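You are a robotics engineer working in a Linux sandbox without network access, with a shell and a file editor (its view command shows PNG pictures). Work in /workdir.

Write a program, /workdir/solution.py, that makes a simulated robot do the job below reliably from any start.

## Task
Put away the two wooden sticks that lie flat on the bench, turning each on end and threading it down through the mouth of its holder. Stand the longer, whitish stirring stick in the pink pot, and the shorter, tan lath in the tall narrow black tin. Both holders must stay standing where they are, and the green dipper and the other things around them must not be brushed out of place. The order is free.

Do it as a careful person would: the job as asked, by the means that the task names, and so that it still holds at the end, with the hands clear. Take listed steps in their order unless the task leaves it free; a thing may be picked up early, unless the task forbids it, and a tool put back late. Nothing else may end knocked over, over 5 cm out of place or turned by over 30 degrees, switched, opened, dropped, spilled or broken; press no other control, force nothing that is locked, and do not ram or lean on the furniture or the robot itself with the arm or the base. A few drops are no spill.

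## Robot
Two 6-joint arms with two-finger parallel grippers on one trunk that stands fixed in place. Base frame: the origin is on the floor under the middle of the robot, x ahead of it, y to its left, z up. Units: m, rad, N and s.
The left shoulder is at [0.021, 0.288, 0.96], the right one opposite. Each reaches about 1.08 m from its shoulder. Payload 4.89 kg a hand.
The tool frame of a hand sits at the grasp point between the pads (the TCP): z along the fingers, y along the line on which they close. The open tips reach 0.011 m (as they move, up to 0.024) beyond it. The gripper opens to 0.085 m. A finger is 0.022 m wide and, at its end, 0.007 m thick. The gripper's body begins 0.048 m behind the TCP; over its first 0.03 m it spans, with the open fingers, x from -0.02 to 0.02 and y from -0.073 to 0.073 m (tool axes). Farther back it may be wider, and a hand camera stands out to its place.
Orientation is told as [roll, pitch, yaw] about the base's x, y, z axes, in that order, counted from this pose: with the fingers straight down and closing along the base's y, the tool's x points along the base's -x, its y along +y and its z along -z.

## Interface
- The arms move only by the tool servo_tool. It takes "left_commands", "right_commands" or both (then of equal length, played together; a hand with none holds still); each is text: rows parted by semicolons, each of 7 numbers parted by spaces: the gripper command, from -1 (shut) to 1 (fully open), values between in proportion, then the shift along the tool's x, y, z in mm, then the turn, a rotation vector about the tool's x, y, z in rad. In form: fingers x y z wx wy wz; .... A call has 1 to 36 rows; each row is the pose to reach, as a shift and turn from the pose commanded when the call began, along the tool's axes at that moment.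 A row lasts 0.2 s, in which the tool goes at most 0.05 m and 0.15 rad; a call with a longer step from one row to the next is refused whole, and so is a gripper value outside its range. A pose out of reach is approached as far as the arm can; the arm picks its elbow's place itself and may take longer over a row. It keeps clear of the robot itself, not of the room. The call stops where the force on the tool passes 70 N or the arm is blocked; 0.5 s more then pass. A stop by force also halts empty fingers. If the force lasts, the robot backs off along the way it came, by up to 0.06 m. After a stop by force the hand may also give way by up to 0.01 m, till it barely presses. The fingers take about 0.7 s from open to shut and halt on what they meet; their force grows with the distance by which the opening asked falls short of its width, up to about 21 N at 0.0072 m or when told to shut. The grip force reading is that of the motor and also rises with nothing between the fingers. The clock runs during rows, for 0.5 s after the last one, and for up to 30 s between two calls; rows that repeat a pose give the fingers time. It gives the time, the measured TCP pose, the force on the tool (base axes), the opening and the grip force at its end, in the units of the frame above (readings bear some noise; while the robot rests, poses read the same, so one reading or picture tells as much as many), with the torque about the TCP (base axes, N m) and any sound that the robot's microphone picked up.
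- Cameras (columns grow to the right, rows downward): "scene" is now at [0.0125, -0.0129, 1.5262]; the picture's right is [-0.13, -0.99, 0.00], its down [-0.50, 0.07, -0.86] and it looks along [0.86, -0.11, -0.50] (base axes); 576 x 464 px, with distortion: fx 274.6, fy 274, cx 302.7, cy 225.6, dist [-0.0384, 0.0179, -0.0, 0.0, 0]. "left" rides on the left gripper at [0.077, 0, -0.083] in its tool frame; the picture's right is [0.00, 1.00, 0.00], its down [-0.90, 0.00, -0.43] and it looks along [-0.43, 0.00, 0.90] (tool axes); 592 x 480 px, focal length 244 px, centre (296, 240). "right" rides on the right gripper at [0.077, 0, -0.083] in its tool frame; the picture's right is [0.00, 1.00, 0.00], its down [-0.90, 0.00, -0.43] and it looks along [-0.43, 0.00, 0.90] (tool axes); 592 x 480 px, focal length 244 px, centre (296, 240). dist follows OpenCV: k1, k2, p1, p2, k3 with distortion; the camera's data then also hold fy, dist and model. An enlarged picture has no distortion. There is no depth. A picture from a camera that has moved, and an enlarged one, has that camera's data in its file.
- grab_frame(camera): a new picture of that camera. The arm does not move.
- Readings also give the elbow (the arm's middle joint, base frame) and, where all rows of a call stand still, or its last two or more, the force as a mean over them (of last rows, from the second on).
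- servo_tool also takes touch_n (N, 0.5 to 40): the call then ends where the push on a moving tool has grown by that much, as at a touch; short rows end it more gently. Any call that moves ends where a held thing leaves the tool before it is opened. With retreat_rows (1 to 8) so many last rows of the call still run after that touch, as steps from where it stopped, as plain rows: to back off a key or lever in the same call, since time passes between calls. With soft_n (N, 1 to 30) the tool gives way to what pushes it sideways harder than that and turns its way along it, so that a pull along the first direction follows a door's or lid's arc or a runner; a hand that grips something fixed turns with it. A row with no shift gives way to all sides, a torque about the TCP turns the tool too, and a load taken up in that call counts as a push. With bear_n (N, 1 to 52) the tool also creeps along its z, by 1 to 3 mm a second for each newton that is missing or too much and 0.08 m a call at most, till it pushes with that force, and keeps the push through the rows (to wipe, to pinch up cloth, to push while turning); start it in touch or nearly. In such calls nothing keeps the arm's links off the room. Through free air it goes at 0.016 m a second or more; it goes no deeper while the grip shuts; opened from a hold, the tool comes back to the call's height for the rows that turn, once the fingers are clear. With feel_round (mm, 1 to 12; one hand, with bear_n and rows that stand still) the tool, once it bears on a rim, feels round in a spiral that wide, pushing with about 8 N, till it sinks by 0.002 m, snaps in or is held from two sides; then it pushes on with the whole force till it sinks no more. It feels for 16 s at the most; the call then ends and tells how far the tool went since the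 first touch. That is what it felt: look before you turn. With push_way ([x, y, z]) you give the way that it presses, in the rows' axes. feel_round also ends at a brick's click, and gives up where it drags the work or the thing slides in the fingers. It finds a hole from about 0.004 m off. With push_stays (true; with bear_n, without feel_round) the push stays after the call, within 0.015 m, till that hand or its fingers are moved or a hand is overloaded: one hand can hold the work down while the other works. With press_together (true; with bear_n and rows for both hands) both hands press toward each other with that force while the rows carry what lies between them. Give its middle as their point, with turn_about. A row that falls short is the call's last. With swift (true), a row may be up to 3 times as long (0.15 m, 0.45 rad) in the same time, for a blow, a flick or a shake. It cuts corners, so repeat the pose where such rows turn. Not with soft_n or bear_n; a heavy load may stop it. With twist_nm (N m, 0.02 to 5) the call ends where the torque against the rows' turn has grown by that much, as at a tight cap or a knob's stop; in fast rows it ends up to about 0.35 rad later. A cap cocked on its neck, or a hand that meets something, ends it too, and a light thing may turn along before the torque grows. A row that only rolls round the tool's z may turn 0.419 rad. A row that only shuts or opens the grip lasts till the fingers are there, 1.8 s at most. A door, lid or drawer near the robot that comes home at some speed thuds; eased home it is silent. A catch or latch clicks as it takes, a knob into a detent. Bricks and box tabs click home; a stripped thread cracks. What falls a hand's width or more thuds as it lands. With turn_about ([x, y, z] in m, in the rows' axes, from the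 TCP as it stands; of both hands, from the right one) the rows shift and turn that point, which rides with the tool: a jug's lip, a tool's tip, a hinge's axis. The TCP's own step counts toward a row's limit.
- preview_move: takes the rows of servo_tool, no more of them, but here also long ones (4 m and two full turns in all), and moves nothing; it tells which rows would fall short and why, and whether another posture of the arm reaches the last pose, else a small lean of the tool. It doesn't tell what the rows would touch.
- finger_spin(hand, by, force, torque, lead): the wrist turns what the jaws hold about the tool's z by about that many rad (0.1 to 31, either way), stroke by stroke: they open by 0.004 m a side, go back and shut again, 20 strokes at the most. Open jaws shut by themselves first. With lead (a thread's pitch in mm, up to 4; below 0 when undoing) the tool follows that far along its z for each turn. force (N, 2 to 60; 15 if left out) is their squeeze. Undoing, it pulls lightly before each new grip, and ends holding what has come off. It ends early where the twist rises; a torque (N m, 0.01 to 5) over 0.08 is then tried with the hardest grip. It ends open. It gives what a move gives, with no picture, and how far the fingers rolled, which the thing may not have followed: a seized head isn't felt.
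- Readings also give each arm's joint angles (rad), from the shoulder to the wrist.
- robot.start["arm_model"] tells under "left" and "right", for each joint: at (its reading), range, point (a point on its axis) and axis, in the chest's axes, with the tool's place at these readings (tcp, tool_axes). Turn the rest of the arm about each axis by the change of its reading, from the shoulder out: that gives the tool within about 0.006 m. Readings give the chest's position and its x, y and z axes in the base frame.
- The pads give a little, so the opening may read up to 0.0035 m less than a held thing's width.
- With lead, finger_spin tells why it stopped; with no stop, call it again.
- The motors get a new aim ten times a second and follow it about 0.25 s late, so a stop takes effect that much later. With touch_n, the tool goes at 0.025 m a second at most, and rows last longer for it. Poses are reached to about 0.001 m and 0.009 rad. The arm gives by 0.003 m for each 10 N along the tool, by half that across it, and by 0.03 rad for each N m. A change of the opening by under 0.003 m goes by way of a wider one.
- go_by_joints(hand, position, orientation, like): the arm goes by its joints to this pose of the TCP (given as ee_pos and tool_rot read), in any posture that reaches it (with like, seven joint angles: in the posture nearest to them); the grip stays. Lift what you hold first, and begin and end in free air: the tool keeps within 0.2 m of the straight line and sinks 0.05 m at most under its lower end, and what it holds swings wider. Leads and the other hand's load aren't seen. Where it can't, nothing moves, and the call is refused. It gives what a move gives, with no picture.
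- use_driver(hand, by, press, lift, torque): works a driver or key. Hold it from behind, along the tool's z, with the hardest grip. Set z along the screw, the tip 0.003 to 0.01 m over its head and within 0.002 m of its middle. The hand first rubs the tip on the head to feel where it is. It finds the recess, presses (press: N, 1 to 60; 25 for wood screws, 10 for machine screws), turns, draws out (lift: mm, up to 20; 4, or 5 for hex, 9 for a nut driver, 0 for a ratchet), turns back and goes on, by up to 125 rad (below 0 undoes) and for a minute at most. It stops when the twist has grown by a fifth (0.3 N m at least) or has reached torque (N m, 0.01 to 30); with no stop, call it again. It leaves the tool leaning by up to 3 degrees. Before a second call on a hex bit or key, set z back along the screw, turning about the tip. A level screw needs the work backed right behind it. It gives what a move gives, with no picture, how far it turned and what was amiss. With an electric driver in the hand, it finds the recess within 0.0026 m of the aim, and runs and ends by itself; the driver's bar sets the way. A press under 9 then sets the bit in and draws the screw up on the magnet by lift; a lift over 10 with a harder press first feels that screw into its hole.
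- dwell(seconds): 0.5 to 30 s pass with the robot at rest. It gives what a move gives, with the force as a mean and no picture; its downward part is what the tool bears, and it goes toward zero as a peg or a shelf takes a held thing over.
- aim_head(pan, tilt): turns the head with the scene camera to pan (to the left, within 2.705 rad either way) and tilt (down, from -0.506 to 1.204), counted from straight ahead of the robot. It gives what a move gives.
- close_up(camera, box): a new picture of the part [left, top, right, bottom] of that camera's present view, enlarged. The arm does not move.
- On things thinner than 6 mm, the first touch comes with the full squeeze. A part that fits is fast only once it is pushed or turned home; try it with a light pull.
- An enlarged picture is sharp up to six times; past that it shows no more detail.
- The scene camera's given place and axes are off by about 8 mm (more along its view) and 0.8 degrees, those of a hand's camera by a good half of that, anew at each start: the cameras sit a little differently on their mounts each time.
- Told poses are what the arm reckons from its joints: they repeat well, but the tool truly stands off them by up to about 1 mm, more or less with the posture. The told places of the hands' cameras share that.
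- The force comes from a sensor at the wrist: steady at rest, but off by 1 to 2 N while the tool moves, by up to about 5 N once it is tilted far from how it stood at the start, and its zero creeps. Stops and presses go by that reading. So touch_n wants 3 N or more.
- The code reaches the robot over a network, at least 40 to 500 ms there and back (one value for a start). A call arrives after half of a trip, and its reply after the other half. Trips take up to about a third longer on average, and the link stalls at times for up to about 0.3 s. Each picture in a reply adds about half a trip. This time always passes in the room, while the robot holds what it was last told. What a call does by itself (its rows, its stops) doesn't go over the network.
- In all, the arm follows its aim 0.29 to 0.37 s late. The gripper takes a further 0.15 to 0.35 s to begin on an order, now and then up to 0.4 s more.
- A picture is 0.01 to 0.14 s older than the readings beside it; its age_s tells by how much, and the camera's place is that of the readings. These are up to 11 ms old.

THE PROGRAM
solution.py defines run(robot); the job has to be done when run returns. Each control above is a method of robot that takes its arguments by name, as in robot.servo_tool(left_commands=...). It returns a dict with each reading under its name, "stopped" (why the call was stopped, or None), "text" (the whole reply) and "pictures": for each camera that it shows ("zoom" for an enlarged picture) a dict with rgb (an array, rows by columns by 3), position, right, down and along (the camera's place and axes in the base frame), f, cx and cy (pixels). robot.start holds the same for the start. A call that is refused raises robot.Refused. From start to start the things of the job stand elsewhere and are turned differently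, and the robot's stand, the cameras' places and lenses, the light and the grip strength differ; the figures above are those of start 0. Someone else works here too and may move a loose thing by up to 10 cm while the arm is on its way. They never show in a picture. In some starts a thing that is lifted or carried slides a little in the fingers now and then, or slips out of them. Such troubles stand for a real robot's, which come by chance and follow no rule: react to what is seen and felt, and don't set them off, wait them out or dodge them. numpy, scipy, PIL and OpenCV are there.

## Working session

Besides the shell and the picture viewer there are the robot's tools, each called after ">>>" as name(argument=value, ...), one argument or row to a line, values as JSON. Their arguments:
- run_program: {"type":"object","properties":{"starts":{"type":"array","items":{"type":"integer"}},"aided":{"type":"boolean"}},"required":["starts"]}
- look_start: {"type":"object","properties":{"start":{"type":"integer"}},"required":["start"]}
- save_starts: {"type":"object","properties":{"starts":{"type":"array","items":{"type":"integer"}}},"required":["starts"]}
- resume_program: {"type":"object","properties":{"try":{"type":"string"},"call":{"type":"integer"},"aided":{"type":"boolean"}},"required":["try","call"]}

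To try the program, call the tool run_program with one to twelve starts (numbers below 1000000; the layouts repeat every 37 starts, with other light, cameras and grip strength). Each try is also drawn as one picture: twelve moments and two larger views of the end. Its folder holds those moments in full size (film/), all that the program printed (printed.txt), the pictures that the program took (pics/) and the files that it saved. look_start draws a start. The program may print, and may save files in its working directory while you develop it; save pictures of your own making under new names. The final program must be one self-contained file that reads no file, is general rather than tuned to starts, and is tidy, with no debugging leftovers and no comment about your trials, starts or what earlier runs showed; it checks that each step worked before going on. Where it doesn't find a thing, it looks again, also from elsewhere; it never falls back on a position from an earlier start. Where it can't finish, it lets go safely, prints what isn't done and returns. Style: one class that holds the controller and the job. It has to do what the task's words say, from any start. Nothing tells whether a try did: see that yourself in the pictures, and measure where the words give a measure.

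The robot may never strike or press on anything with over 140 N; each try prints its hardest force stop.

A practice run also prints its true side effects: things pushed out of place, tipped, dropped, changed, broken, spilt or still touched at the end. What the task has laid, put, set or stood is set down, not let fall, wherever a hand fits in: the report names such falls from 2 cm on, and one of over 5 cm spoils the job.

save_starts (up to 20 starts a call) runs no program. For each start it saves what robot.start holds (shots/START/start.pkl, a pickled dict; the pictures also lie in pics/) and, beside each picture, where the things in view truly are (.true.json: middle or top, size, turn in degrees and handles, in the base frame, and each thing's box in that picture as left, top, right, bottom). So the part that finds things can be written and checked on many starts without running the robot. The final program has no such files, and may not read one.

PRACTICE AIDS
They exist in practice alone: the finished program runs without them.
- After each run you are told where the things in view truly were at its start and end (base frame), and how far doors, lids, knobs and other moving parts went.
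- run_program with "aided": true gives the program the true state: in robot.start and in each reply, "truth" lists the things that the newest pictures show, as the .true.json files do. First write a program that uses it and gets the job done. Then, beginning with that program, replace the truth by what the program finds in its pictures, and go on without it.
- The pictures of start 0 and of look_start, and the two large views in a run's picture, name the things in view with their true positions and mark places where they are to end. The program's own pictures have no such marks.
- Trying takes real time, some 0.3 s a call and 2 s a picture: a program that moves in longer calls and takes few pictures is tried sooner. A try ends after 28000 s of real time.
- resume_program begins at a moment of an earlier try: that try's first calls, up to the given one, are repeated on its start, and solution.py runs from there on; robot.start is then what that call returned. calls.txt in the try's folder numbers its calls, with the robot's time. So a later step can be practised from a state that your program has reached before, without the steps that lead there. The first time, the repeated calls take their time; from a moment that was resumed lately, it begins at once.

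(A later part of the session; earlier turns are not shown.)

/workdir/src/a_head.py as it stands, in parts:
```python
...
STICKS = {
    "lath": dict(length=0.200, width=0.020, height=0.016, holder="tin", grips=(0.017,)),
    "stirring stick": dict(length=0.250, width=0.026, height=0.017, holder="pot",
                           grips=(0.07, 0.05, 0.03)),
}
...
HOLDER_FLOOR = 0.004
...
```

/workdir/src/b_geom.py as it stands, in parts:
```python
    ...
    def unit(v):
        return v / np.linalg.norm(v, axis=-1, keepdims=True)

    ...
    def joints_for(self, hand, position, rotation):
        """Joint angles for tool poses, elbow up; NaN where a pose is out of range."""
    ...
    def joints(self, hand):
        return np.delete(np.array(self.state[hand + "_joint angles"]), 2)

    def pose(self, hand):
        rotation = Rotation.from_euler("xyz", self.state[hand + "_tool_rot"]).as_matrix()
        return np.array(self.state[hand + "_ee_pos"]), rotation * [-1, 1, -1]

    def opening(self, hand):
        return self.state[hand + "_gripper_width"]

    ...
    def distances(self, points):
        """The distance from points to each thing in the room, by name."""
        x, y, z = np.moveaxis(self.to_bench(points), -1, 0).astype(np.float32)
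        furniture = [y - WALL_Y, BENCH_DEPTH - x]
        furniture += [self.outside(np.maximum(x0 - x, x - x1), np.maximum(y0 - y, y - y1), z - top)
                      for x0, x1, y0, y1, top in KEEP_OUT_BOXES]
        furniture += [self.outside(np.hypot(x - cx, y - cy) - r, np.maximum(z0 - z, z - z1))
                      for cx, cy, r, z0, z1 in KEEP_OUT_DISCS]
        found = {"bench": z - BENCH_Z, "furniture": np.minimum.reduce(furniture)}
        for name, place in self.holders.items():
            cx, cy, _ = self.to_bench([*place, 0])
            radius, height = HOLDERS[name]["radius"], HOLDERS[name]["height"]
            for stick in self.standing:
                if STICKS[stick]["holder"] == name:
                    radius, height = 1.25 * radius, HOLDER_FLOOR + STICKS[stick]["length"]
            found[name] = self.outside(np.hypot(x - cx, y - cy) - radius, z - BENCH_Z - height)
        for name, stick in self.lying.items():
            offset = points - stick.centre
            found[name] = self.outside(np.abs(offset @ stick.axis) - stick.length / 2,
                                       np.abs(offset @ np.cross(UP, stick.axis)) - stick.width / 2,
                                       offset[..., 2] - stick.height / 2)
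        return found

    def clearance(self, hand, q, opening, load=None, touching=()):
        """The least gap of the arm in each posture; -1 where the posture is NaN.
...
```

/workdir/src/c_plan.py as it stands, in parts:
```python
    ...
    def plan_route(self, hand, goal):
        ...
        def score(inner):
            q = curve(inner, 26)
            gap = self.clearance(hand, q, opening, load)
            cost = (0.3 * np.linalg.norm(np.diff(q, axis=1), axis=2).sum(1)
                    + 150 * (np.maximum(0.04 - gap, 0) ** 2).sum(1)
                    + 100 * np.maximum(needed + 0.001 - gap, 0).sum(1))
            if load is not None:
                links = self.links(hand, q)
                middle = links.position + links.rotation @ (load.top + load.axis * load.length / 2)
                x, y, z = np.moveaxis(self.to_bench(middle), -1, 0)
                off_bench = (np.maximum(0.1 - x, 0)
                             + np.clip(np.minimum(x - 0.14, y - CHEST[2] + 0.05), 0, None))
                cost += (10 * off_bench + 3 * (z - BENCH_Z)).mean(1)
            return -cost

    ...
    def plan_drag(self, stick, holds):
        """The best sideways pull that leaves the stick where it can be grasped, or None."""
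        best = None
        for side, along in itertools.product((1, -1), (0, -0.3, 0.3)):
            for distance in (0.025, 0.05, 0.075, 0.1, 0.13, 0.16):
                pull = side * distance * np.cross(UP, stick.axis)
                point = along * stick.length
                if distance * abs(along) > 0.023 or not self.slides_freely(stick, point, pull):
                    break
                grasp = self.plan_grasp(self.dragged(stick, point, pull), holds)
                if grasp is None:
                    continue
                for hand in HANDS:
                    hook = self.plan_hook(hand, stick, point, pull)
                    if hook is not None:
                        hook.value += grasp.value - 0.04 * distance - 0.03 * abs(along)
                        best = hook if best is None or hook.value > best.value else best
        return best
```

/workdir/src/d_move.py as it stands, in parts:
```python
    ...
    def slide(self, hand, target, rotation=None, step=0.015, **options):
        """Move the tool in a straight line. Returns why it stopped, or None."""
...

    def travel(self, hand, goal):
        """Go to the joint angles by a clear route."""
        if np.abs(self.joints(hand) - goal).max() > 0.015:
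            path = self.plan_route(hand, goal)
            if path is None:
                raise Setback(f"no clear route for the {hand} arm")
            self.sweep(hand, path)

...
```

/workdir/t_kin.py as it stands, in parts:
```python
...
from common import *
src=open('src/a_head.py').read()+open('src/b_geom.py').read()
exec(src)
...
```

```bash
cd /workdir && cat src/z_aided.py common.py t_plan.py
```

```text
    # ---------------- truth-aided stand-in, for practice only
    TN={'lath':'wooden lath','stirring stick':'stirring stick','tin':'tall tin','pot':'pink pot'}
    def note(self,r):
        for t in r.get('truth',[]):
            if 'centre' in t: self.truth[t['name']]=t
    def shot(self,cam,points,tag,margin=0.02):
        if cam=='scene': p=self.headpic; pos=p['position']; A=np.stack([p['right'],p['down'],p['along']],1)
        else:
            p=self.robot.start['pictures'][cam]; tp,R=self.pose(cam); pos=tp+R@CAMERA_PLACE; A=R@np.array([[0,-0.903,-0.43],[1,0,0],[0,-0.43,0.903]])
        H,W=p['rgb'].shape[:2]
        if points is None: r=self.robot.grab_frame(camera=cam); pic=r['pictures'][cam]
        else:
            X=(np.array(points)-pos)@A; z=np.maximum(X[:,2],0.03); uv=X[:,:2]/z[:,None]*p['f']+[p['cx'],p['cy']]; m=(margin*p['f']/z)[:,None]
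            lo=np.clip((uv-m).min(0),0,[W-60,H-60]); hi=np.clip((uv+m).max(0),lo+60,[W,H])
            r=self.robot.close_up(camera=cam,box=[int(v) for v in (*lo,*hi)]); pic=r['pictures']['zoom']
        self.note(r)
        self.log.append(dict(tag=tag,cam=cam,pic={**pic,'rgb':cv2.imencode('.png',pic['rgb'])[1]},truth=dict(self.truth),state={k:v for k,v in self.state.items() if k not in('pictures','text','truth')},load=self.load and vars(self.load).copy(),standing=set(self.standing)))
        return pic
    def true_stick(self,n):
        t=self.truth[self.TN[n]]; sp=STICKS[n]
        if abs(t['centre'][2]-0.859)>0.008 or (t['tilt']>5 and abs(t['tilt']-90)>5): print('ODD',t); return None
        w,h=(sp['width'],sp['height']) if t['foot_top_z'][1]-0.85<sp['height']+0.002 else (sp['height'],sp['width'])
        return SimpleNamespace(name=n,length=sp['length'],width=w,height=h,centre=np.array([*t['centre'][:2],0.85+h/2]),axis=self.level(np.radians(t['yaw'])))
    def survey(self):
        for h in HANDS: self.park(h)
        B=self.from_bench
        self.shot('scene',B([(x,y,z) for x in (0,0.5) for y in (0,0.85) for z in (0.85,1.0)]),'survey')
        self.shot('right',B([(x,y,0.85) for x in (0,0.5) for y in (0,0.75)]),'survey')
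        self.shot('left',B([(x,y,z) for x in (0,0.2) for y in (0.2,0.85) for z in (0.85,1.02)]),'survey')
        for n in HOLDERS: self.holders[n]=np.array(self.truth[self.TN[n]]['centre'][:2])
        self.lying={n:self.true_stick(n) for n in STICKS if n not in self.standing}
        self.lying={n:s for n,s in self.lying.items() if s}
    def close(self,hand,st,tag):
        self.shot(hand,None,tag+':'+st.name); new=self.true_stick(st.name)
        if new is None or np.linalg.norm(new.centre-st.centre)>0.004: raise Setback(f'moved at {tag} {self.state["time_s"]} {st.centre} {new and new.centre}')
    def report(self,tag):
        self.note(self.state); t=self.truth[self.TN[self.load.name]]; p,R=self.pose(self.load.hand); L=self.load
        print(tag,self.state['time_s'],'w',self.opening(L.hand),'centre err (tool)',np.round(R.T@(t['centre']-p)-L.top-L.axis*L.length/2,4),'tilt',t['tilt'],'yaw',t['yaw'],'z',t['foot_top_z'],self.state['stopped'])
    def put_away(self,n):
        st=self.lying[n]; holds=self.workable_holds(st); g=self.plan_grasp(st,holds)
        if g is None:
            k=self.plan_drag(st,holds)
            if k is None: raise Setback('no way')
            print('drag',k.hand,k.along,k.pull,k.way); h=k.hand
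            self.fingers(h,0); self.travel(h,k.q); self.close(h,st,'prehook')
            self.slide(h,k.above,k.rotation); s=self.slide(h,k.position,k.rotation,step=0.004,touch_n=4)
            p=self.pose(h)[0]-(0.0015*UP if s else 0); print(' down',s,p-k.position)
            print(' pull',self.slide(h,p+k.pull,k.rotation,step=0.006,touch_n=15)); self.slide(h,k.above+k.pull+0.01*UP)
            self.shot(h,None,'posthook:'+n); e=self.dragged(st,k.along,k.pull); new=self.true_stick(n); print(' expected',e.centre,e.axis,'got',new and (new.centre,new.axis))
            return
        h=g.hand; print('grasp',n,h,np.round(g.way,3),round(g.gap,3))
        self.fingers(h,g.opening); self.travel(h,g.q); self.close(h,st,'pre')
        s=self.slide(h,g.position,g.rotation,step=0.005,touch_n=4); print(' down',s,self.pose(h)[0]-g.position)
        self.close(h,st,'at')
        self.fingers(h,0); self.load=g.load; del self.lying[n]; self.report('shut')
        self.slide(h,g.position+LIFT*UP,step=0.008); self.report('lift'); self.shot(h,None,'held:'+n)
        if self.opening(h)<0.01: raise Setback('empty')
        hn=STICKS[n]['holder']
        for it in range(3):
            th=self.plan_threading(self.load)
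            try: self.travel(h,th.q)
            finally: self.report('hover'); self.shot(h,None,'held:'+n)
            mouth=np.array([*self.holders[hn],0.85+HOLDERS[hn]['height']])
            for c in ('scene',HANDS[h=='right']): self.shot(c,[mouth-0.12*UP,mouth+0.2*UP],'hover:'+n,0.07)
            new=np.array(self.truth[self.TN[hn]]['centre'][:2]); moved=np.linalg.norm(new-self.holders[hn]); self.holders[hn]=new
            if moved<0.003: break
            print('holder moved',moved,self.state['time_s'])
        if self.opening(h)<0.01: raise Setback('empty')
        p,R=self.pose(h); t=self.truth[self.TN[n]]; L=self.load
        if np.linalg.norm(R.T@(t['centre']-p)-L.top-L.axis*L.length/2)>0.012: print('LARGE SLIP')
        off=np.r_[self.holders[hn]-t['centre'][:2],0]; R=self.links(h,th.q).rotation
        self.slide(h,p+off,R); p=p+off
        s=self.slide(h,p-(HOVER+0.02)*UP,R,step=0.005,touch_n=4); self.report('in')
        for c in ('scene',HANDS[h=='right']): self.shot(c,[mouth-0.12*UP,mouth+0.2*UP],'in:'+n,0.07)
        low=p-(HOVER+HOLDERS[hn]['height']-HOLDER_FLOOR)*UP
        s=self.slide(h,low+0.015*UP,R,step=0.005,touch_n=4); self.report('low')
        s=self.slide(h,low-0.01*UP,R,step=0.002,touch_n=4); self.report('floor'); print(' floor at',self.pose(h)[0]-low)
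        self.fingers(h,L.width+RELEASE); self.report('open'); self.load=None
        self.slide(h,self.pose(h)[0]-0.07*R[:,2]); self.standing.add(n)
    def run(self):
        import pickle
        self.truth={}; self.log=[]; self.note(self.robot.start)
        try:
            for h in HANDS: self.raise_hand(h)
            self.shot2=None; self.headpic=self.robot.start['pictures']['scene']
            self.shot('scene',None,'wide')
            for h in HANDS: self.shot(h,[self.pose(h)[0]+self.pose(h)[1]@[x,y,z] for x in (-0.011,0.011) for y in (-0.05,0.05) for z in (-0.027,0.011)],'fingers',0.01)
            d=self.truth['green dipper']; a=np.radians(d['yaw']-122); c=np.array(d['centre'])+self.turn(UP*a)@[0.675-0.952,-0.577+0.028,0]; self.bench=np.array([c[0],c[1],a])
            v=self.from_bench([0.15,0.45,0.92])-self.head
            self.state=self.robot.aim_head(pan=float(np.arctan2(v[1],v[0])),tilt=float(np.arctan2(-v[2],np.hypot(*v[:2]))))
            self.headpic=self.shot('scene',None,'aimed'); self.head=self.headpic['position']
            for att in range(7):
                try:
                    self.survey()
                    todo=[n for n in STICKS if n in self.lying]
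                    if not todo: break
                    self.put_away(todo[0])
                except Setback as e:
                    print('SETBACK',e)
                    for h in HANDS:
                        p,R=self.pose(h)
                        if p[2]<0.93: self.fingers(h,0.05); self.slide(h,p-0.06*R[:,2])
                    self.load=None
            for n in STICKS: print('END',self.truth[self.TN[n]])
        finally:
            pickle.dump(dict(log=self.log,start={k:v for k,v in self.robot.start.items() if k!='pictures'},cams={c:{**p,'rgb':p['rgb'].shape} for c,p in self.robot.start['pictures'].items()},bench=self.bench),open('log.pkl','wb'))


def run(robot):
    StickJob(robot).run()
import json,pickle,numpy as np,cv2
from PIL import Image
def truth(s):
    th={}
    for c in ['scene','left','right']:
        for t in json.load(open(f'shots/{s}/pics/000_{c}.true.json'))['things']:
            th[t['name']]=t
    return th
def Rz(a):
    c,s=np.cos(a),np.sin(a); return np.array([[c,-s,0],[s,c,0],[0,0,1.]])
def room_of(th):
    d=th['green dipper']; a=np.radians(d['yaw']-122)
    R=Rz(a); t=np.array([*d['centre'][:2],0])-R@np.array([0.952,-0.028,0])
    return R,t,a
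def proj(p,X):
    X=np.asarray(X,float)-p['position']
    z=X@p['along']; x=X@p['right']/z; y=X@p['down']/z
    if 'dist' in p:
        k=p['dist']; r2=x*x+y*y; g=1+k[0]*r2+k[1]*r2*r2+k[4]*r2**3; x=x*g;y=y*g
    return np.stack([p['cx']+p['f']*x,p['cy']+p.get('fy',p['f'])*y],-1),z
def loadpic(path):
    p=json.load(open(path+'.json')); p={k:(np.array(v) if isinstance(v,list) else v) for k,v in p.items()}
    p['rgb']=np.array(Image.open(path+'.png').convert('RGB')); return p
import pickle,numpy as np,types,time,sys
from common import *
exec(''.join(open('src/'+f).read() for f in ('a_head.py','b_geom.py','c_plan.py')))
NAMES={'lath':'wooden lath','stirring stick':'stirring stick','tin':'tall tin','pot':'pink pot'}
def setq(j,h,q,w=0.0852):
    L=j.links(h,q); j.state=dict(j.state)
    j.state[h+'_joint angles']=list(np.insert(q,2,0)); j.state[h+'_ee_pos']=list(L.position)
    j.state[h+'_tool_rot']=list(Rotation.from_matrix(L.rotation*[-1,1,-1]).as_euler('xyz')); j.state[h+'_gripper_width']=w
def load(s):
    d=pickle.load(open(f'shots/{s}/start.pkl','rb')); th=truth(s); R,t,a=room_of(th)
    j=StickJob(types.SimpleNamespace(start=d)); c=R@[0.675,-0.577,0]+t; j.bench=np.array([c[0],c[1],a])
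    for n in HOLDERS: j.holders[n]=np.array(th[NAMES[n]]['centre'][:2])
    for n,sp in STICKS.items():
        t=th[NAMES[n]]
        j.lying[n]=SimpleNamespace(name=n,length=sp['length'],width=sp['width'],height=sp['height'],centre=np.array([*t['centre'][:2],0.85+sp['height']/2]),axis=j.level(np.radians(t['yaw'])))
    return j
PARK={'right':((0.15,0.3,0.85),(-0.1,0.3,1.33)),'left':((0.1,0.6,0.92),(-0.1,0.95,1.33))}
def sim(j,tag,routes=True):
    parks={}
    for h in HANDS:
        p,R=j.pose(h); q=j.joints(h).copy(); q[1:]=[-0.15,1.15,1.0,1.57,q[0]]; setq(j,h,q)
    for h in HANDS:
        q=j.plan_viewpoint(h,*j.from_bench(PARK[h])); parks[h]=q; setq(j,h,q)
    o=f'{tag} '; ok=True
    for n in STICKS:
        t0=time.time(); st=j.lying[n]; holds=j.workable_holds(st); g=j.plan_grasp(st,holds)
        if g is None:
            k=j.plan_drag(st,holds)
            if k is None: o+=f'| {n[:4]} FAIL holds={len(holds)} {np.round(j.to_bench(st.centre)[:2],3)} {np.degrees(np.arctan2(st.axis[1],st.axis[0])-j.bench[2]):.0f}'; ok=False; continue
            o+=f'| DRAG {k.hand[0]} s={k.along:.2f} D={np.linalg.norm(k.pull):.3f} {k.way} gap{k.gap*1000:.0f}'
            setq(j,k.hand,parks[k.hand],0)
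            if routes and j.plan_route(k.hand,k.q) is None: o+=' NOROUTE'; ok=False
            st=j.lying[n]=j.dragged(st,k.along,k.pull); g=j.plan_grasp(st,holds)
        w=g.way
        o+=f'| {n[:4]} {g.hand[0]} s{w[0]*1000:.0f} t{np.degrees(w[1]):.0f} r{np.degrees(w[3]):.0f} y{np.degrees(w[4]):.0f} gap{g.gap*1000:.0f} q6={g.q[5]:.1f}'
        setq(j,g.hand,parks[g.hand],g.opening)
        if routes and j.plan_route(g.hand,g.q) is None: o+=' NOROUTE1'; ok=False
        del j.lying[n]
        setq(j,g.hand,j.joints_for(g.hand,g.position+LIFT*UP,g.rotation),st.width)
        th=j.plan_threading(g.load)
        if th is None: o+=' NOTHREAD'; ok=False; continue
        z=j.links(g.hand,th.q).rotation[:,2]
        o+=f' az{np.degrees(np.arctan2(z[1],z[0])-j.bench[2]):.0f} gap{th.gap*1000:.0f}'
        if routes:
            j.load=g.load; r=j.plan_route(g.hand,th.q); j.load=None
            if r is None: o+=' NOROUTE2'; ok=False
            else: o+=f' rgap{j.clearance(g.hand,r,st.width,g.load).min()*1000:.0f}'
        o+=f' {time.time()-t0:.0f}s '
        j.standing.add(n); setq(j,g.hand,parks[g.hand])
    print(o,flush=True); return ok
if __name__=='__main__':
    for s in range(37): sim(load(s),f'{s:2d}')
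```

```bash
cd /workdir && ls runs runs/007_start0 runs/007_start9; cat runs/007_start0/printed.txt | head -60; cat cat.py; cat > showlog.py <<'E'
import pickle,sys,cv2,numpy as np
def load(run):
    d=pickle.load(open(f'runs/{run}/log.pkl','rb'))
    for e in d['log']: e['pic']['rgb']=cv2.imdecode(e['pic']['rgb'],1)
    return d
def sheet(ims,labels,out,ncol=4,w=480,h=400):
    n=len(ims); nr=(n+ncol-1)//ncol; S=np.zeros((nr*h,ncol*w,3),np.uint8)
    for i,(im,l) in enumerate(zip(ims,labels)):
        s=min(w/im.shape[1],h/im.shape[0]); r=cv2.resize(im,None,fx=s,fy=s,interpolation=cv2.INTER_AREA)[:h,:w]
        y,x=i//ncol*h,i%ncol*w; S[y:y+r.shape[0],x:x+r.shape[1]]=r
        cv2.putText(S,l,(x+3,y+15),0,0.5,(255,255,0),1)
    cv2.imwrite(out,S[...,::-1])
if __name__=='__main__':
    d=load(sys.argv[1]); L=d['log']
    idx=[int(a) for a in sys.argv[2:]] or range(len(L))
    for i in idx: e=L[i]; print(i,e['tag'],e['cam'],e['pic']['rgb'].shape,round(e['pic']['f']))
    sheet([L[i]['pic']['rgb'] for i in idx],[f"{i} {L[i]['tag']} {L[i]['cam']}" for i in idx],'view/log.png',ncol=4 if len(idx)>6 else 3,w=480 if len(idx)>6 else 640,h=400 if len(idx)>6 else 520)
E
python3 showlog.py 007_start0
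```

```text
runs:
003_start0
004_start0
005_start14
006_start51
006_start88
007_start0
007_start9

runs/007_start0:
calls.txt
film
film.png
log.pkl
pics
printed.txt
solution.py

runs/007_start9:
calls.txt
film
film.png
log.pkl
pics
printed.txt
solution.py
grasp lath right [0.017 0.    1.    0.21  0.   ] 0.011
 down None [ 2.76650236e-05  3.62791331e-04 -3.50115276e-04]
shut 31.5 w 0.0211 centre err (tool) [-0.0002  0.0013 -0.0001] tilt 0 yaw -166.0 z [0.85, 0.866] None
lift 33.4 w 0.0209 centre err (tool) [-0.      0.0012 -0.0002] tilt 1 yaw -166.0 z [0.889, 0.906] None
hover 44.1 w 0.0209 centre err (tool) [-0.      0.0014  0.0007] tilt 90 yaw -34.0 z [1.05, 1.25] None
in 49.1 w 0.0209 centre err (tool) [-0.0004  0.0013  0.0003] tilt 90 yaw -128.0 z [1.0, 1.2] None
low 55.9 w 0.0209 centre err (tool) [0.0002 0.0013 0.0008] tilt 90 yaw 30.0 z [0.869, 1.069] None
floor 58.6 w 0.0209 centre err (tool) [-0.0003  0.0017  0.0009] tilt 90 yaw -44.0 z [0.854, 1.054] stopped in row 10 (right hand): the force on the tool changed by as much as was asked; the commanded pose now lies on the row's line, as far along as the tool got
 floor at [-0.0003 -0.0002 -0.0003]
open 60.2 w 0.0499 centre err (tool) [-0.0003  0.0008  0.0013] tilt 90 yaw 168.0 z [0.854, 1.054] None
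grasp stirring stick right [ 0.03  0.   -1.   -0.21 -0.12] 0.006
 down None [ 0.00042196  0.00072503 -0.00017791]
shut 83.5 w 0.0271 centre err (tool) [-0.0008  0.0006 -0.    ] tilt 1 yaw -93.0 z [0.85, 0.867] None
lift 85.2 w 0.0271 centre err (tool) [-0.0005 -0.      0.001 ] tilt 1 yaw -93.0 z [0.888, 0.906] None
hover 94.2 w 0.0271 centre err (tool) [-0.0029 -0.0002  0.0013] tilt 91 yaw -158.0 z [1.033, 1.283] None
in 98.9 w 0.0269 centre err (tool) [-0.0029 -0.0005  0.001 ] tilt 90 yaw 148.0 z [0.983, 1.233] None
low 105.0 w 0.0269 centre err (tool) [-0.0032  0.0003  0.0007] tilt 90 yaw -93.0 z [0.87, 1.121] None
floor 108.0 w 0.0269 centre err (tool) [-0.0027  0.0002  0.0011] tilt 90 yaw -150.0 z [0.854, 1.104] stopped in row 12 (right hand): the force on the tool changed by as much as was asked; the commanded pose now lies on the row's line, as far along as the tool got
 floor at [ 0.0002  0.0003 -0.0018]
open 109.5 w 0.0559 centre err (tool) [-0.0027  0.0012  0.0002] tilt 91 yaw 170.0 z [0.854, 1.104] None
SETBACK no clear route for the right arm
SETBACK no clear route for the right arm
END {'name': 'wooden lath', 'centre': [0.714, 0.03, 0.954], 'size': [0.2, 0.02, 0.016], 'yaw': 168.0, 'tilt': 90, 'foot_top_z': [0.854, 1.054]}
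END {'name': 'stirring stick', 'centre': [0.773, 0.152, 0.979], 'size': [0.25, 0.026, 0.017], 'yaw': 170.0, 'tilt': 90, 'foot_top_z': [0.854, 1.104]}
import sys,numpy as np,cv2
from PIL import Image
def cat(files,out,cols=3,labels=None,scale=1):
    ims=[np.array(Image.open(f).convert('RGB')) if isinstance(f,str) else f for f in files]
    H=max(i.shape[0] for i in ims); W=max(i.shape[1] for i in ims)
    rows=(len(ims)+cols-1)//cols
    o=np.zeros((rows*H,cols*W,3),np.uint8)
    for k,i in enumerate(ims):
        r,c=divmod(k,cols); o[r*H:r*H+i.shape[0],c*W:c*W+i.shape[1]]=i
        t=labels[k] if labels else (files[k].split('/')[-1] if isinstance(files[k],str) else '')
        cv2.putText(o,t,(c*W+5,r*H+18),0,0.55,(255,255,0),2)
    if scale!=1: o=cv2.resize(o,None,fx=scale,fy=scale,interpolation=cv2.INTER_AREA)
    Image.fromarray(o).save(out)
if __name__=='__main__':
    cat(sys.argv[3:],sys.argv[1],int(sys.argv[2]))
0 wide scene (464, 576, 3) 275
1 fingers right (480, 592, 3) 389
2 fingers left (480, 592, 3) 389
3 aimed scene (464, 576, 3) 275
4 survey scene (461, 576, 3) 551
5 survey right (480, 592, 3) 320
6 survey left (480, 592, 3) 418
7 pre:lath right (480, 592, 3) 244
8 at:lath right (480, 592, 3) 244
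9 held:lath right (480, 592, 3) 244
10 held:lath right (480, 592, 3) 244
11 hover:lath scene (461, 576, 3) 909
12 hover:lath left (480, 592, 3) 541
13 in:lath scene (461, 576, 3) 909
14 in:lath left (480, 592, 3) 541
15 survey scene (461, 576, 3) 551
16 survey right (480, 592, 3) 319
17 survey left (480, 592, 3) 418
18 pre:stirring stick right (480, 592, 3) 244
19 at:stirring stick right (480, 592, 3) 244
20 held:stirring stick right (480, 592, 3) 244
21 held:stirring stick right (480, 592, 3) 244
22 hover:stirring stick scene (461, 576, 3) 955
23 hover:stirring stick left (480, 592, 3) 504
24 in:stirring stick scene (461, 576, 3) 955
25 in:stirring stick left (480, 592, 3) 504
26 survey scene (461, 576, 3) 551
27 survey right (480, 592, 3) 318
28 survey left (480, 592, 3) 418
```

View /workdir/view/log.png

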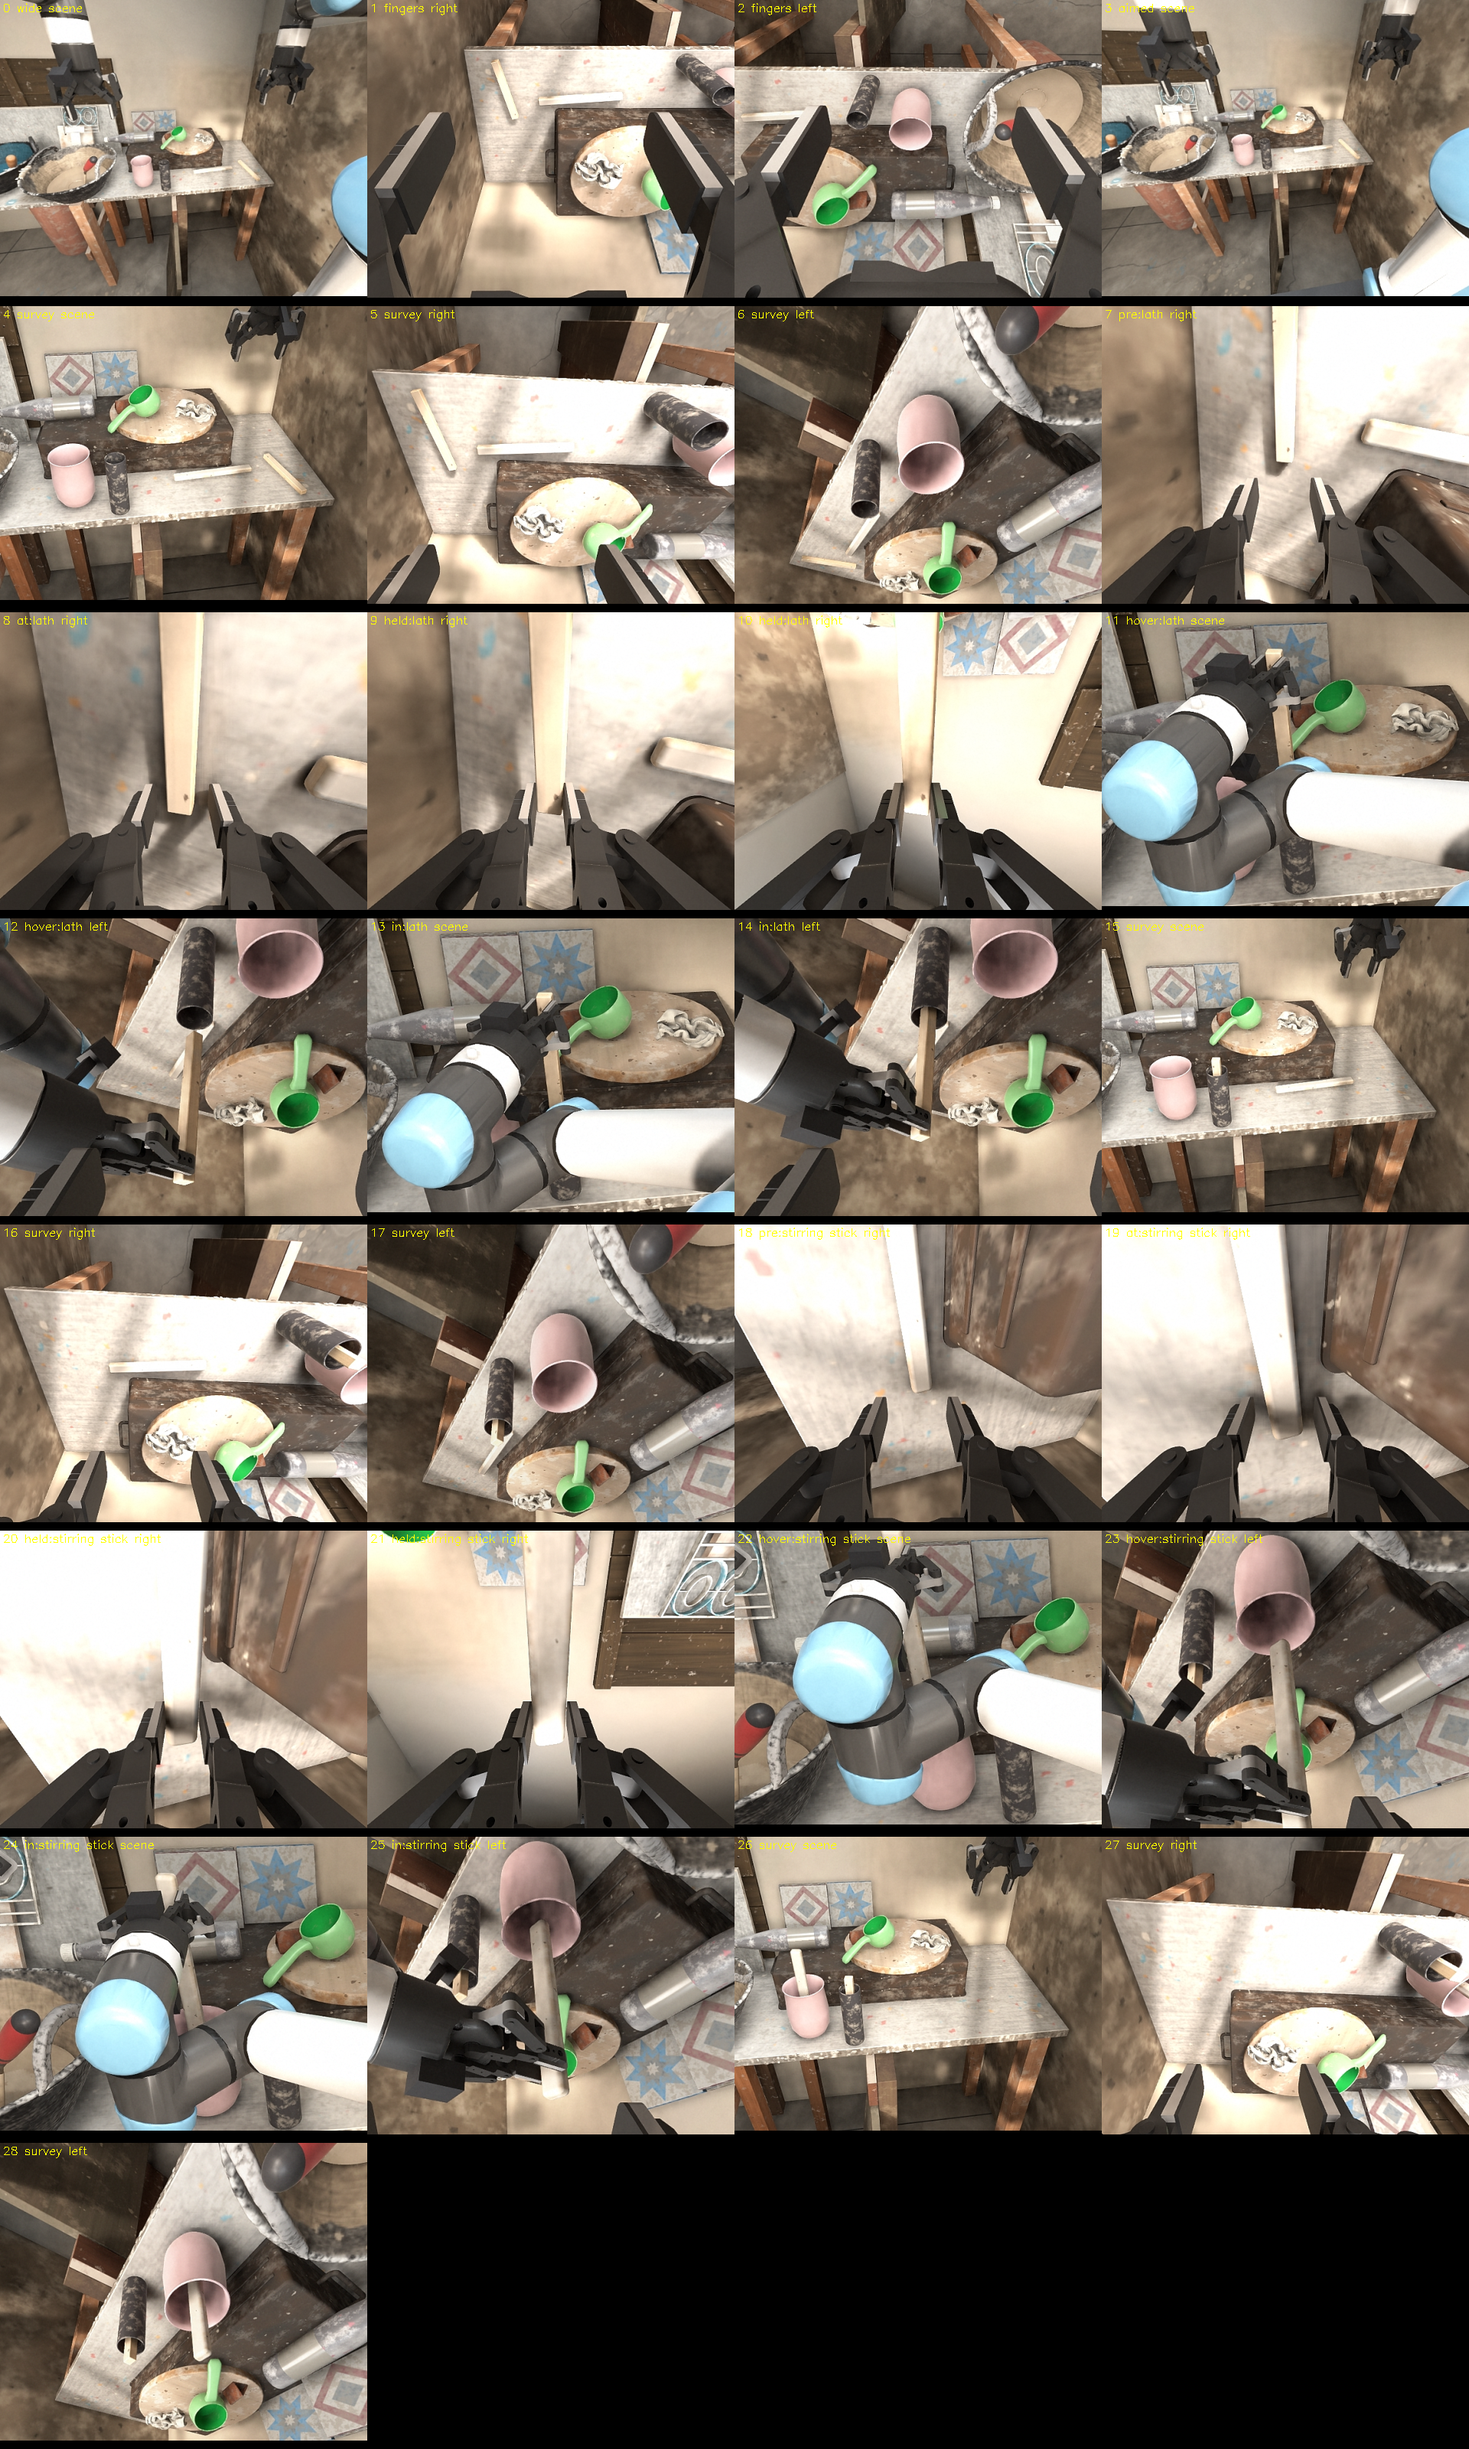

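```bash
cd /workdir && python3 - <<'E'
import re
s=open('src/b_geom.py').read()
s=s.replace("radius, height = 1.25 * radius, HOLDER_FLOOR + STICKS[stick][\"length\"]","taller = (HOLDER_FLOOR + STICKS[stick][\"length\"]) / height\n                    radius, height = radius * taller, height * taller")
open('src/b_geom.py','w').write(s)
s=open('src/d_move.py').read()
s=s.replace('''    def travel(self, hand, goal):
        """Go to the joint angles by a clear route."""
        if np.abs(self.joints(hand) - goal).max() > 0.015:
''','''    def back_away(self, hand):
        """Get an empty hand into the open by short straight moves that only gain room."""
        ways = np.array([w for w in itertools.product((-1, 0, 1), repeat=3) if any(w)])
        for _ in range(5):
            position, rotation = self.pose(hand)
            steps = position + np.linspace(0, 0.03, 4)[:, None, None] * self.unit(ways @ rotation.T)
            q = self.joints_for(hand, steps, np.broadcast_to(rotation, steps.shape + (3,)))
            gaps = self.clearance(hand, q, self.opening(hand))
            gain = np.where(gaps.min(0) > gaps[0] - 0.001, gaps[-1] - gaps[0], 0)
            best = np.argmax(gain - 0.003 * ways[:, 2])
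            if gaps[0, 0] > 0.015 or gain[best] < 0.003:
                return
            self.slide(hand, steps[-1, best], touch_n=8)

    def travel(self, hand, goal):
        """Go to the joint angles by a clear route."""
        if np.abs(self.joints(hand) - goal).max() > 0.015:
            if self.load is None:
                self.back_away(hand)
''')
open('src/d_move.py','w').write(s)
s=open('src/c_plan.py').read()
s=s.replace("+ 150 * (np.maximum(0.04 - gap, 0) ** 2).sum(1)","+ 300 * (np.maximum(0.04 - gap, 0) ** 2).sum(1)")
s=s.replace("distance * abs(along) > 0.023","distance * abs(along) > 0.05")
open('src/c_plan.py','w').write(s)
E
cat src/a_head.py src/b_geom.py src/c_plan.py src/d_move.py src/z_aided.py > solution.py; python3 -c "import solution"
```

```text
(no output)
```

>>> run_program(
  starts=[38,76,114,152,190,228,266,304,47,85,123,161],
  aided=true,
)

```text
start 38: the program ran to its end; ended at 191 s after 105 calls; force stops 0; side effects: none; picture: runs/008_start38/film.png
truly, at the start (base frame, m): stirring stick middle [0.779, -0.141, 0.858], turned 76.0 degrees; pink pot top [0.83, 0.2, 0.854], turned -90.0 degrees; wooden lath middle [0.881, -0.238, 0.858], turned -84.0 degrees; dark tin top [0.825, 0.073, 0.854], turned 124.0 degrees; green dipper middle [1.002, -0.028, 1.014], turned 122.0 degrees; pink pot middle [0.83, 0.2, 0.925], turned -90.0 degrees; tall tin middle [0.825, 0.073, 0.935], turned 124.0 degrees; ladle middle [0.781, 0.431, 0.973], turned 99.0 degrees; grey rag middle [0.999, -0.214, 1.017], turned -120.0 degrees
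truly, at the end (base frame, m): stirring stick middle [0.829, 0.2, 0.979], turned 44.0 degrees; wooden lath middle [0.827, 0.078, 0.954], turned 71.0 degrees; dark tin top [0.825, 0.073, 0.854], turned 124.0 degrees; green dipper middle [1.002, -0.028, 1.014], turned 122.0 degrees; grey rag middle [0.999, -0.214, 1.017], turned -120.0 degrees; ladle middle [0.781, 0.431, 0.973], turned 99.0 degrees; pink pot middle [0.83, 0.2, 0.925], turned -90.0 degrees
 93 yaw -106.0 z [0.865, 1.066] None
floor 80.0 w 0.02 centre err (tool) [ 0.0032 -0.0007  0.0057] tilt 93 yaw -108.0 z [0.854, 1.055] stopped in row 8 (right hand): the force on the tool changed by as much as was asked; the commanded pose now lies on the row's line, as far along as the tool got
 floor at [-0.0007  0.0006  0.0036]
open 81.6 w 0.0496 centre err (tool) [0.0033 0.0007 0.0116] tilt 89 yaw 70.0 z [0.854, 1.054] None
grasp stirring stick right [ 0.07  0.   -1.   -0.    0.  ] 0.02
 down None [9.42957420e-05 3.37350548e-05 6.52737361e-05]
shut 104.1 w 0.0259 centre err (tool) [ 0.0002 -0.0002  0.0006] tilt 0 yaw 76.0 z [0.85, 0.867] None
lift 106.3 w 0.0 centre err (tool) [0.0005 0.0001 0.0405] tilt 0 yaw 76.0 z [0.85, 0.867] stopped in row 5 (right hand): the held thing left the tool; the commanded pose is now the measured one
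SETBACK empty
grasp stirring stick right [ 0.07  0.   -1.   -0.    0.  ] 0.02
 down None [-0.0001057   0.00043374  0.00056527]
shut 128.0 w 0.0259 centre err (tool) [ 0.0005 -0.0002  0.0009] tilt 0 yaw 76.0 z [0.85, 0.867] None
lift 129.8 w 0.0 centre err (tool) [-0.0027 -0.0009  0.0404] tilt 0 yaw 76.0 z [0.85, 0.867] None
SETBACK empty
grasp stirring stick right [ 0.07  0.   -1.   -0.    0.  ] 0.019
 down None [-0.0003057  -0.00026626  0.00076527]
shut 151.1 w 0.0259 centre err (tool) [-0.0003 -0.0002  0.0004] tilt 0 yaw 76.0 z [0.85, 0.867] None
lift 152.9 w 0.0259 centre err (tool) [ 0.     -0.0001  0.0011] tilt 0 yaw 76.0 z [0.889, 0.906] None
hover 160.8 w 0.0259 centre err (tool) [ 0.0007 -0.0006  0.0007] tilt 90 yaw 87.0 z [1.03, 1.28] None
in 165.6 w 0.0259 centre err (tool) [-0.      0.0002  0.001 ] tilt 90 yaw -101.0 z [0.98, 1.231] None
low 171.6 w 0.0259 centre err (tool) [ 0.0004 -0.0005  0.0008] tilt 90 yaw 7.0 z [0.868, 1.118] None
floor 174.3 w 0.0259 centre err (tool) [0.0004 0.0003 0.0005] tilt 90 yaw 132.0 z [0.854, 1.104] stopped in row 10 (right hand): the force on the tool changed by as much as was asked; the commanded pose now lies on the row's line, as far along as the tool got
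 floor at [-0.0005 -0.0006  0.0007]
open 175.9 w 0.0559 centre err (tool) [0.0004 0.0003 0.0005] tilt 90 yaw -151.0 z [0.854, 1.104] None
END {'name': 'wooden lath', 'centre': [0.827, 0.078, 0.954], 'size': [0.2, 0.02, 0.016], 'yaw': 71.0, 'tilt': 90, 'foot_top_z': [0.854, 1.054]}
END {'name': 'stirring stick', 'centre': [0.829, 0.2, 0.979], 'size': [0.25, 0.026, 0.017], 'yaw': 44.0, 'tilt': 90, 'foot_top_z': [0.854, 1.104]}

start 76: the program ran to its end; ended at 146 s after 79 calls; force stops 0; side effects: none; picture: runs/008_start76/film.png
truly, at the start (base frame, m): stirring stick middle [0.737, -0.366, 0.858], turned 94.0 degrees; pink pot top [0.773, 0.048, 0.854], turned 98.0 degrees; wooden lath middle [0.923, -0.623, 0.858], turned -168.0 degrees; dark tin top [0.784, -0.088, 0.854], turned -110.0 degrees; green dipper middle [0.952, -0.128, 1.014], turned 122.0 degrees; pink pot middle [0.773, 0.048, 0.925], turned 98.0 degrees; tall tin middle [0.784, -0.088, 0.935], turned -110.0 degrees
truly, at the end (base frame, m): stirring stick middle [0.772, 0.049, 0.979], turned 11.0 degrees; wooden lath middle [0.784, -0.088, 0.954], turned 110.0 degrees; dark tin top [0.784, -0.088, 0.854], turned -110.0 degrees; green dipper middle [0.952, -0.128, 1.014], turned 122.0 degrees; grey rag middle [0.949, -0.314, 1.017], turned -120.0 degrees; ladle middle [0.731, 0.331, 0.973], turned 99.0 degrees; pink pot middle [0.773, 0.048, 0.925], turned 98.0 degrees
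67  0.858     ] [-0.87569716  0.48286073  0.        ] got (array([ 0.921, -0.562,  0.858]), array([-0.93358043,  0.35836795,  0.        ]))
grasp lath right [ 0.017  0.26  -1.    -0.    -0.12 ] 0.025
 down None [ 3.59355177e-05 -3.38639024e-06 -1.69010000e-04]
shut 55.8 w 0.0199 centre err (tool) [-0.0002  0.0015 -0.0004] tilt 0 yaw 152.0 z [0.85, 0.866] None
lift 57.5 w 0.0199 centre err (tool) [-0.0002  0.0004 -0.0006] tilt 0 yaw 152.0 z [0.89, 0.906] None
hover 67.9 w 0.0199 centre err (tool) [ 0.0011  0.0001 -0.0009] tilt 90 yaw 37.0 z [1.049, 1.249] None
in 72.4 w 0.0199 centre err (tool) [ 0.0009 -0.0003 -0.0011] tilt 90 yaw -22.0 z [0.999, 1.199] None
low 79.1 w 0.0199 centre err (tool) [ 0.0007 -0.0005 -0.0013] tilt 90 yaw -20.0 z [0.868, 1.068] None
floor 81.8 w 0.0199 centre err (tool) [ 0.0009 -0.0003 -0.0014] tilt 90 yaw -37.0 z [0.854, 1.054] stopped in row 11 (right hand): the force on the tool changed by as much as was asked; the commanded pose now lies on the row's line, as far along as the tool got
 floor at [ 0.     -0.0003  0.0006]
open 83.4 w 0.0496 centre err (tool) [ 0.0009 -0.0003 -0.0014] tilt 90 yaw 110.0 z [0.854, 1.054] None
grasp stirring stick right [ 0.07  0.    1.   -0.    0.  ] 0.026
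 down None [ 6.33939441e-05  6.66022764e-04 -3.47262639e-05]
shut 104.6 w 0.026 centre err (tool) [-0.0006 -0.0002  0.0004] tilt 0 yaw 94.0 z [0.85, 0.867] None
lift 106.3 w 0.026 centre err (tool) [-0.0005  0.0002 -0.0005] tilt 1 yaw 94.0 z [0.889, 0.908] None
hover 115.2 w 0.026 centre err (tool) [ 0.0005 -0.0003 -0.0008] tilt 90 yaw 129.0 z [1.028, 1.278] None
in 119.7 w 0.026 centre err (tool) [ 0.001   0.0001 -0.001 ] tilt 89 yaw -156.0 z [0.978, 1.228] None
low 125.5 w 0.026 centre err (tool) [ 0.0007 -0.     -0.0008] tilt 90 yaw 145.0 z [0.865, 1.115] None
floor 128.0 w 0.026 centre err (tool) [ 0.001   0.0002 -0.0005] tilt 90 yaw 51.0 z [0.854, 1.104] stopped in row 9 (right hand): the force on the tool changed by as much as was asked; the commanded pose now lies on the row's line, as far along as the tool got
 floor at [-0.0005  0.0005  0.0035]
open 129.5 w 0.0561 centre err (tool) [ 0.0005  0.0001 -0.0004] tilt 89 yaw 170.0 z [0.854, 1.104] None
END {'name': 'wooden lath', 'centre': [0.784, -0.088, 0.954], 'size': [0.2, 0.02, 0.016], 'yaw': 110.0, 'tilt': 90, 'foot_top_z': [0.854, 1.054]}
END {'name': 'stirring stick', 'centre': [0.772, 0.049, 0.979], 'size': [0.25, 0.026, 0.017], 'yaw': 11.0, 'tilt': 90, 'foot_top_z': [0.854, 1.104]}

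start 114: the program ran to its end; ended at 153 s after 78 calls; force stops 0; side effects: none; picture: runs/008_start114/film.png
truly, at the start (base frame, m): stirring stick middle [0.712, -0.321, 0.858], turned -74.0 degrees; pink pot top [0.795, 0.115, 0.854], turned 164.0 degrees; wooden lath middle [0.889, -0.558, 0.858], turned -152.0 degrees; dark tin top [0.78, -0.024, 0.854], turned -167.0 degrees; green dipper middle [0.952, -0.078, 1.014], turned 122.0 degrees; tall tin middle [0.78, -0.024, 0.935], turned -167.0 degrees; pink pot middle [0.795, 0.115, 0.925], turned 164.0 degrees
truly, at the end (base frame, m): stirring stick middle [0.795, 0.117, 0.979], turned -174.0 degrees; wooden lath middle [0.78, -0.024, 0.954], turned -171.0 degrees; dark tin top [0.78, -0.024, 0.854], turned -167.0 degrees; green dipper middle [0.952, -0.078, 1.014], turned 122.0 degrees; grey rag middle [0.949, -0.263, 1.017], turned -120.0 degrees; ladle middle [0.731, 0.382, 0.973], turned 99.0 degrees; pink pot middle [0.795, 0.115, 0.925], turned 164.0 degrees
8     ] [-0.88294759 -0.46947156  0.        ] got (array([ 0.866, -0.514,  0.858]), array([-0.87461971, -0.48480962,  0.        ]))
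grasp lath right [0.017 0.    1.    0.07  0.   ] 0.012
 down None [ 3.72957271e-04  1.58596789e-04 -4.28348528e-06]
shut 54.8 w 0.0201 centre err (tool) [ 0.0009  0.0013 -0.0007] tilt 6 yaw -151.0 z [0.85, 0.868] None
lift 56.7 w 0.0201 centre err (tool) [ 0.0011  0.0007 -0.0012] tilt 6 yaw -151.0 z [0.89, 0.908] None
hover 67.7 w 0.0201 centre err (tool) [ 0.0018  0.0015 -0.0019] tilt 90 yaw 25.0 z [1.048, 1.248] None
in 73.0 w 0.0201 centre err (tool) [ 0.0019  0.0012 -0.002 ] tilt 90 yaw 26.0 z [0.998, 1.198] None
low 80.0 w 0.0201 centre err (tool) [ 0.0026  0.0013 -0.0026] tilt 90 yaw 27.0 z [0.866, 1.067] None
floor 82.6 w 0.0201 centre err (tool) [ 0.002   0.0017 -0.0019] tilt 90 yaw 20.0 z [0.854, 1.054] stopped in row 9 (right hand): the force on the tool changed by as much as was asked; the commanded pose now lies on the row's line, as far along as the tool got
 floor at [-1.0e-04 -1.0e-03  2.2e-03]
open 84.3 w 0.0501 centre err (tool) [ 0.002   0.0017 -0.0019] tilt 90 yaw -171.0 z [0.854, 1.054] None
grasp stirring stick right [ 0.07  0.   -1.   -0.    0.  ] 0.026
 down None [-4.60054570e-04 -3.06067234e-05  9.65273736e-04]
shut 107.5 w 0.0261 centre err (tool) [ 0.0002  0.0004 -0.0003] tilt 0 yaw -74.0 z [0.85, 0.868] None
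lift 109.4 w 0.0261 centre err (tool) [ 0.0002  0.0002 -0.0005] tilt 0 yaw -74.0 z [0.89, 0.907] None
hover 118.6 w 0.0261 centre err (tool) [-0.0015  0.0013 -0.0016] tilt 90 yaw -92.0 z [1.034, 1.285] None
in 123.8 w 0.0261 centre err (tool) [-0.001   0.0011 -0.0013] tilt 90 yaw -79.0 z [0.984, 1.234] None
low 130.0 w 0.0261 centre err (tool) [-0.0008  0.0014 -0.0021] tilt 90 yaw 150.0 z [0.873, 1.123] None
floor 133.3 w 0.0261 centre err (tool) [-0.0009  0.0018 -0.0014] tilt 90 yaw -86.0 z [0.854, 1.104] stopped in row 12 (right hand): the force on the tool changed by as much as was asked; the commanded pose now lies on the row's line, as far along as the tool got
 floor at [-0.0002  0.0005 -0.0034]
open 135.0 w 0.0564 centre err (tool) [-0.0009  0.0028 -0.0024] tilt 90 yaw -180.0 z [0.854, 1.104] None
END {'name': 'wooden lath', 'centre': [0.78, -0.024, 0.954], 'size': [0.2, 0.02, 0.016], 'yaw': -171.0, 'tilt': 90, 'foot_top_z': [0.854, 1.054]}
END {'name': 'stirring stick', 'centre': [0.795, 0.117, 0.979], 'size': [0.25, 0.026, 0.017], 'yaw': -174.0, 'tilt': 90, 'foot_top_z': [0.854, 1.104]}

start 152: the program ran to its end; ended at 193 s after 98 calls; force stops 0; side effects: none; picture: runs/008_start152/film.png
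truly, at the start (base frame, m): stirring stick middle [0.751, -0.184, 0.858], turned 43.0 degrees; wooden lath middle [0.812, -0.453, 0.858], turned -83.0 degrees; dark tin top [0.774, -0.021, 0.854], turned 152.0 degrees; green dipper middle [0.952, -0.028, 1.014], turned 122.0 degrees; pink pot middle [0.78, 0.169, 0.925], turned 119.0 degrees; tall tin middle [0.774, -0.021, 0.935], turned 152.0 degrees; grey rag middle [0.949, -0.214, 1.017], turned -120.0 degrees; ladle middle [0.731, 0.431, 0.973], turned 99.0 degrees
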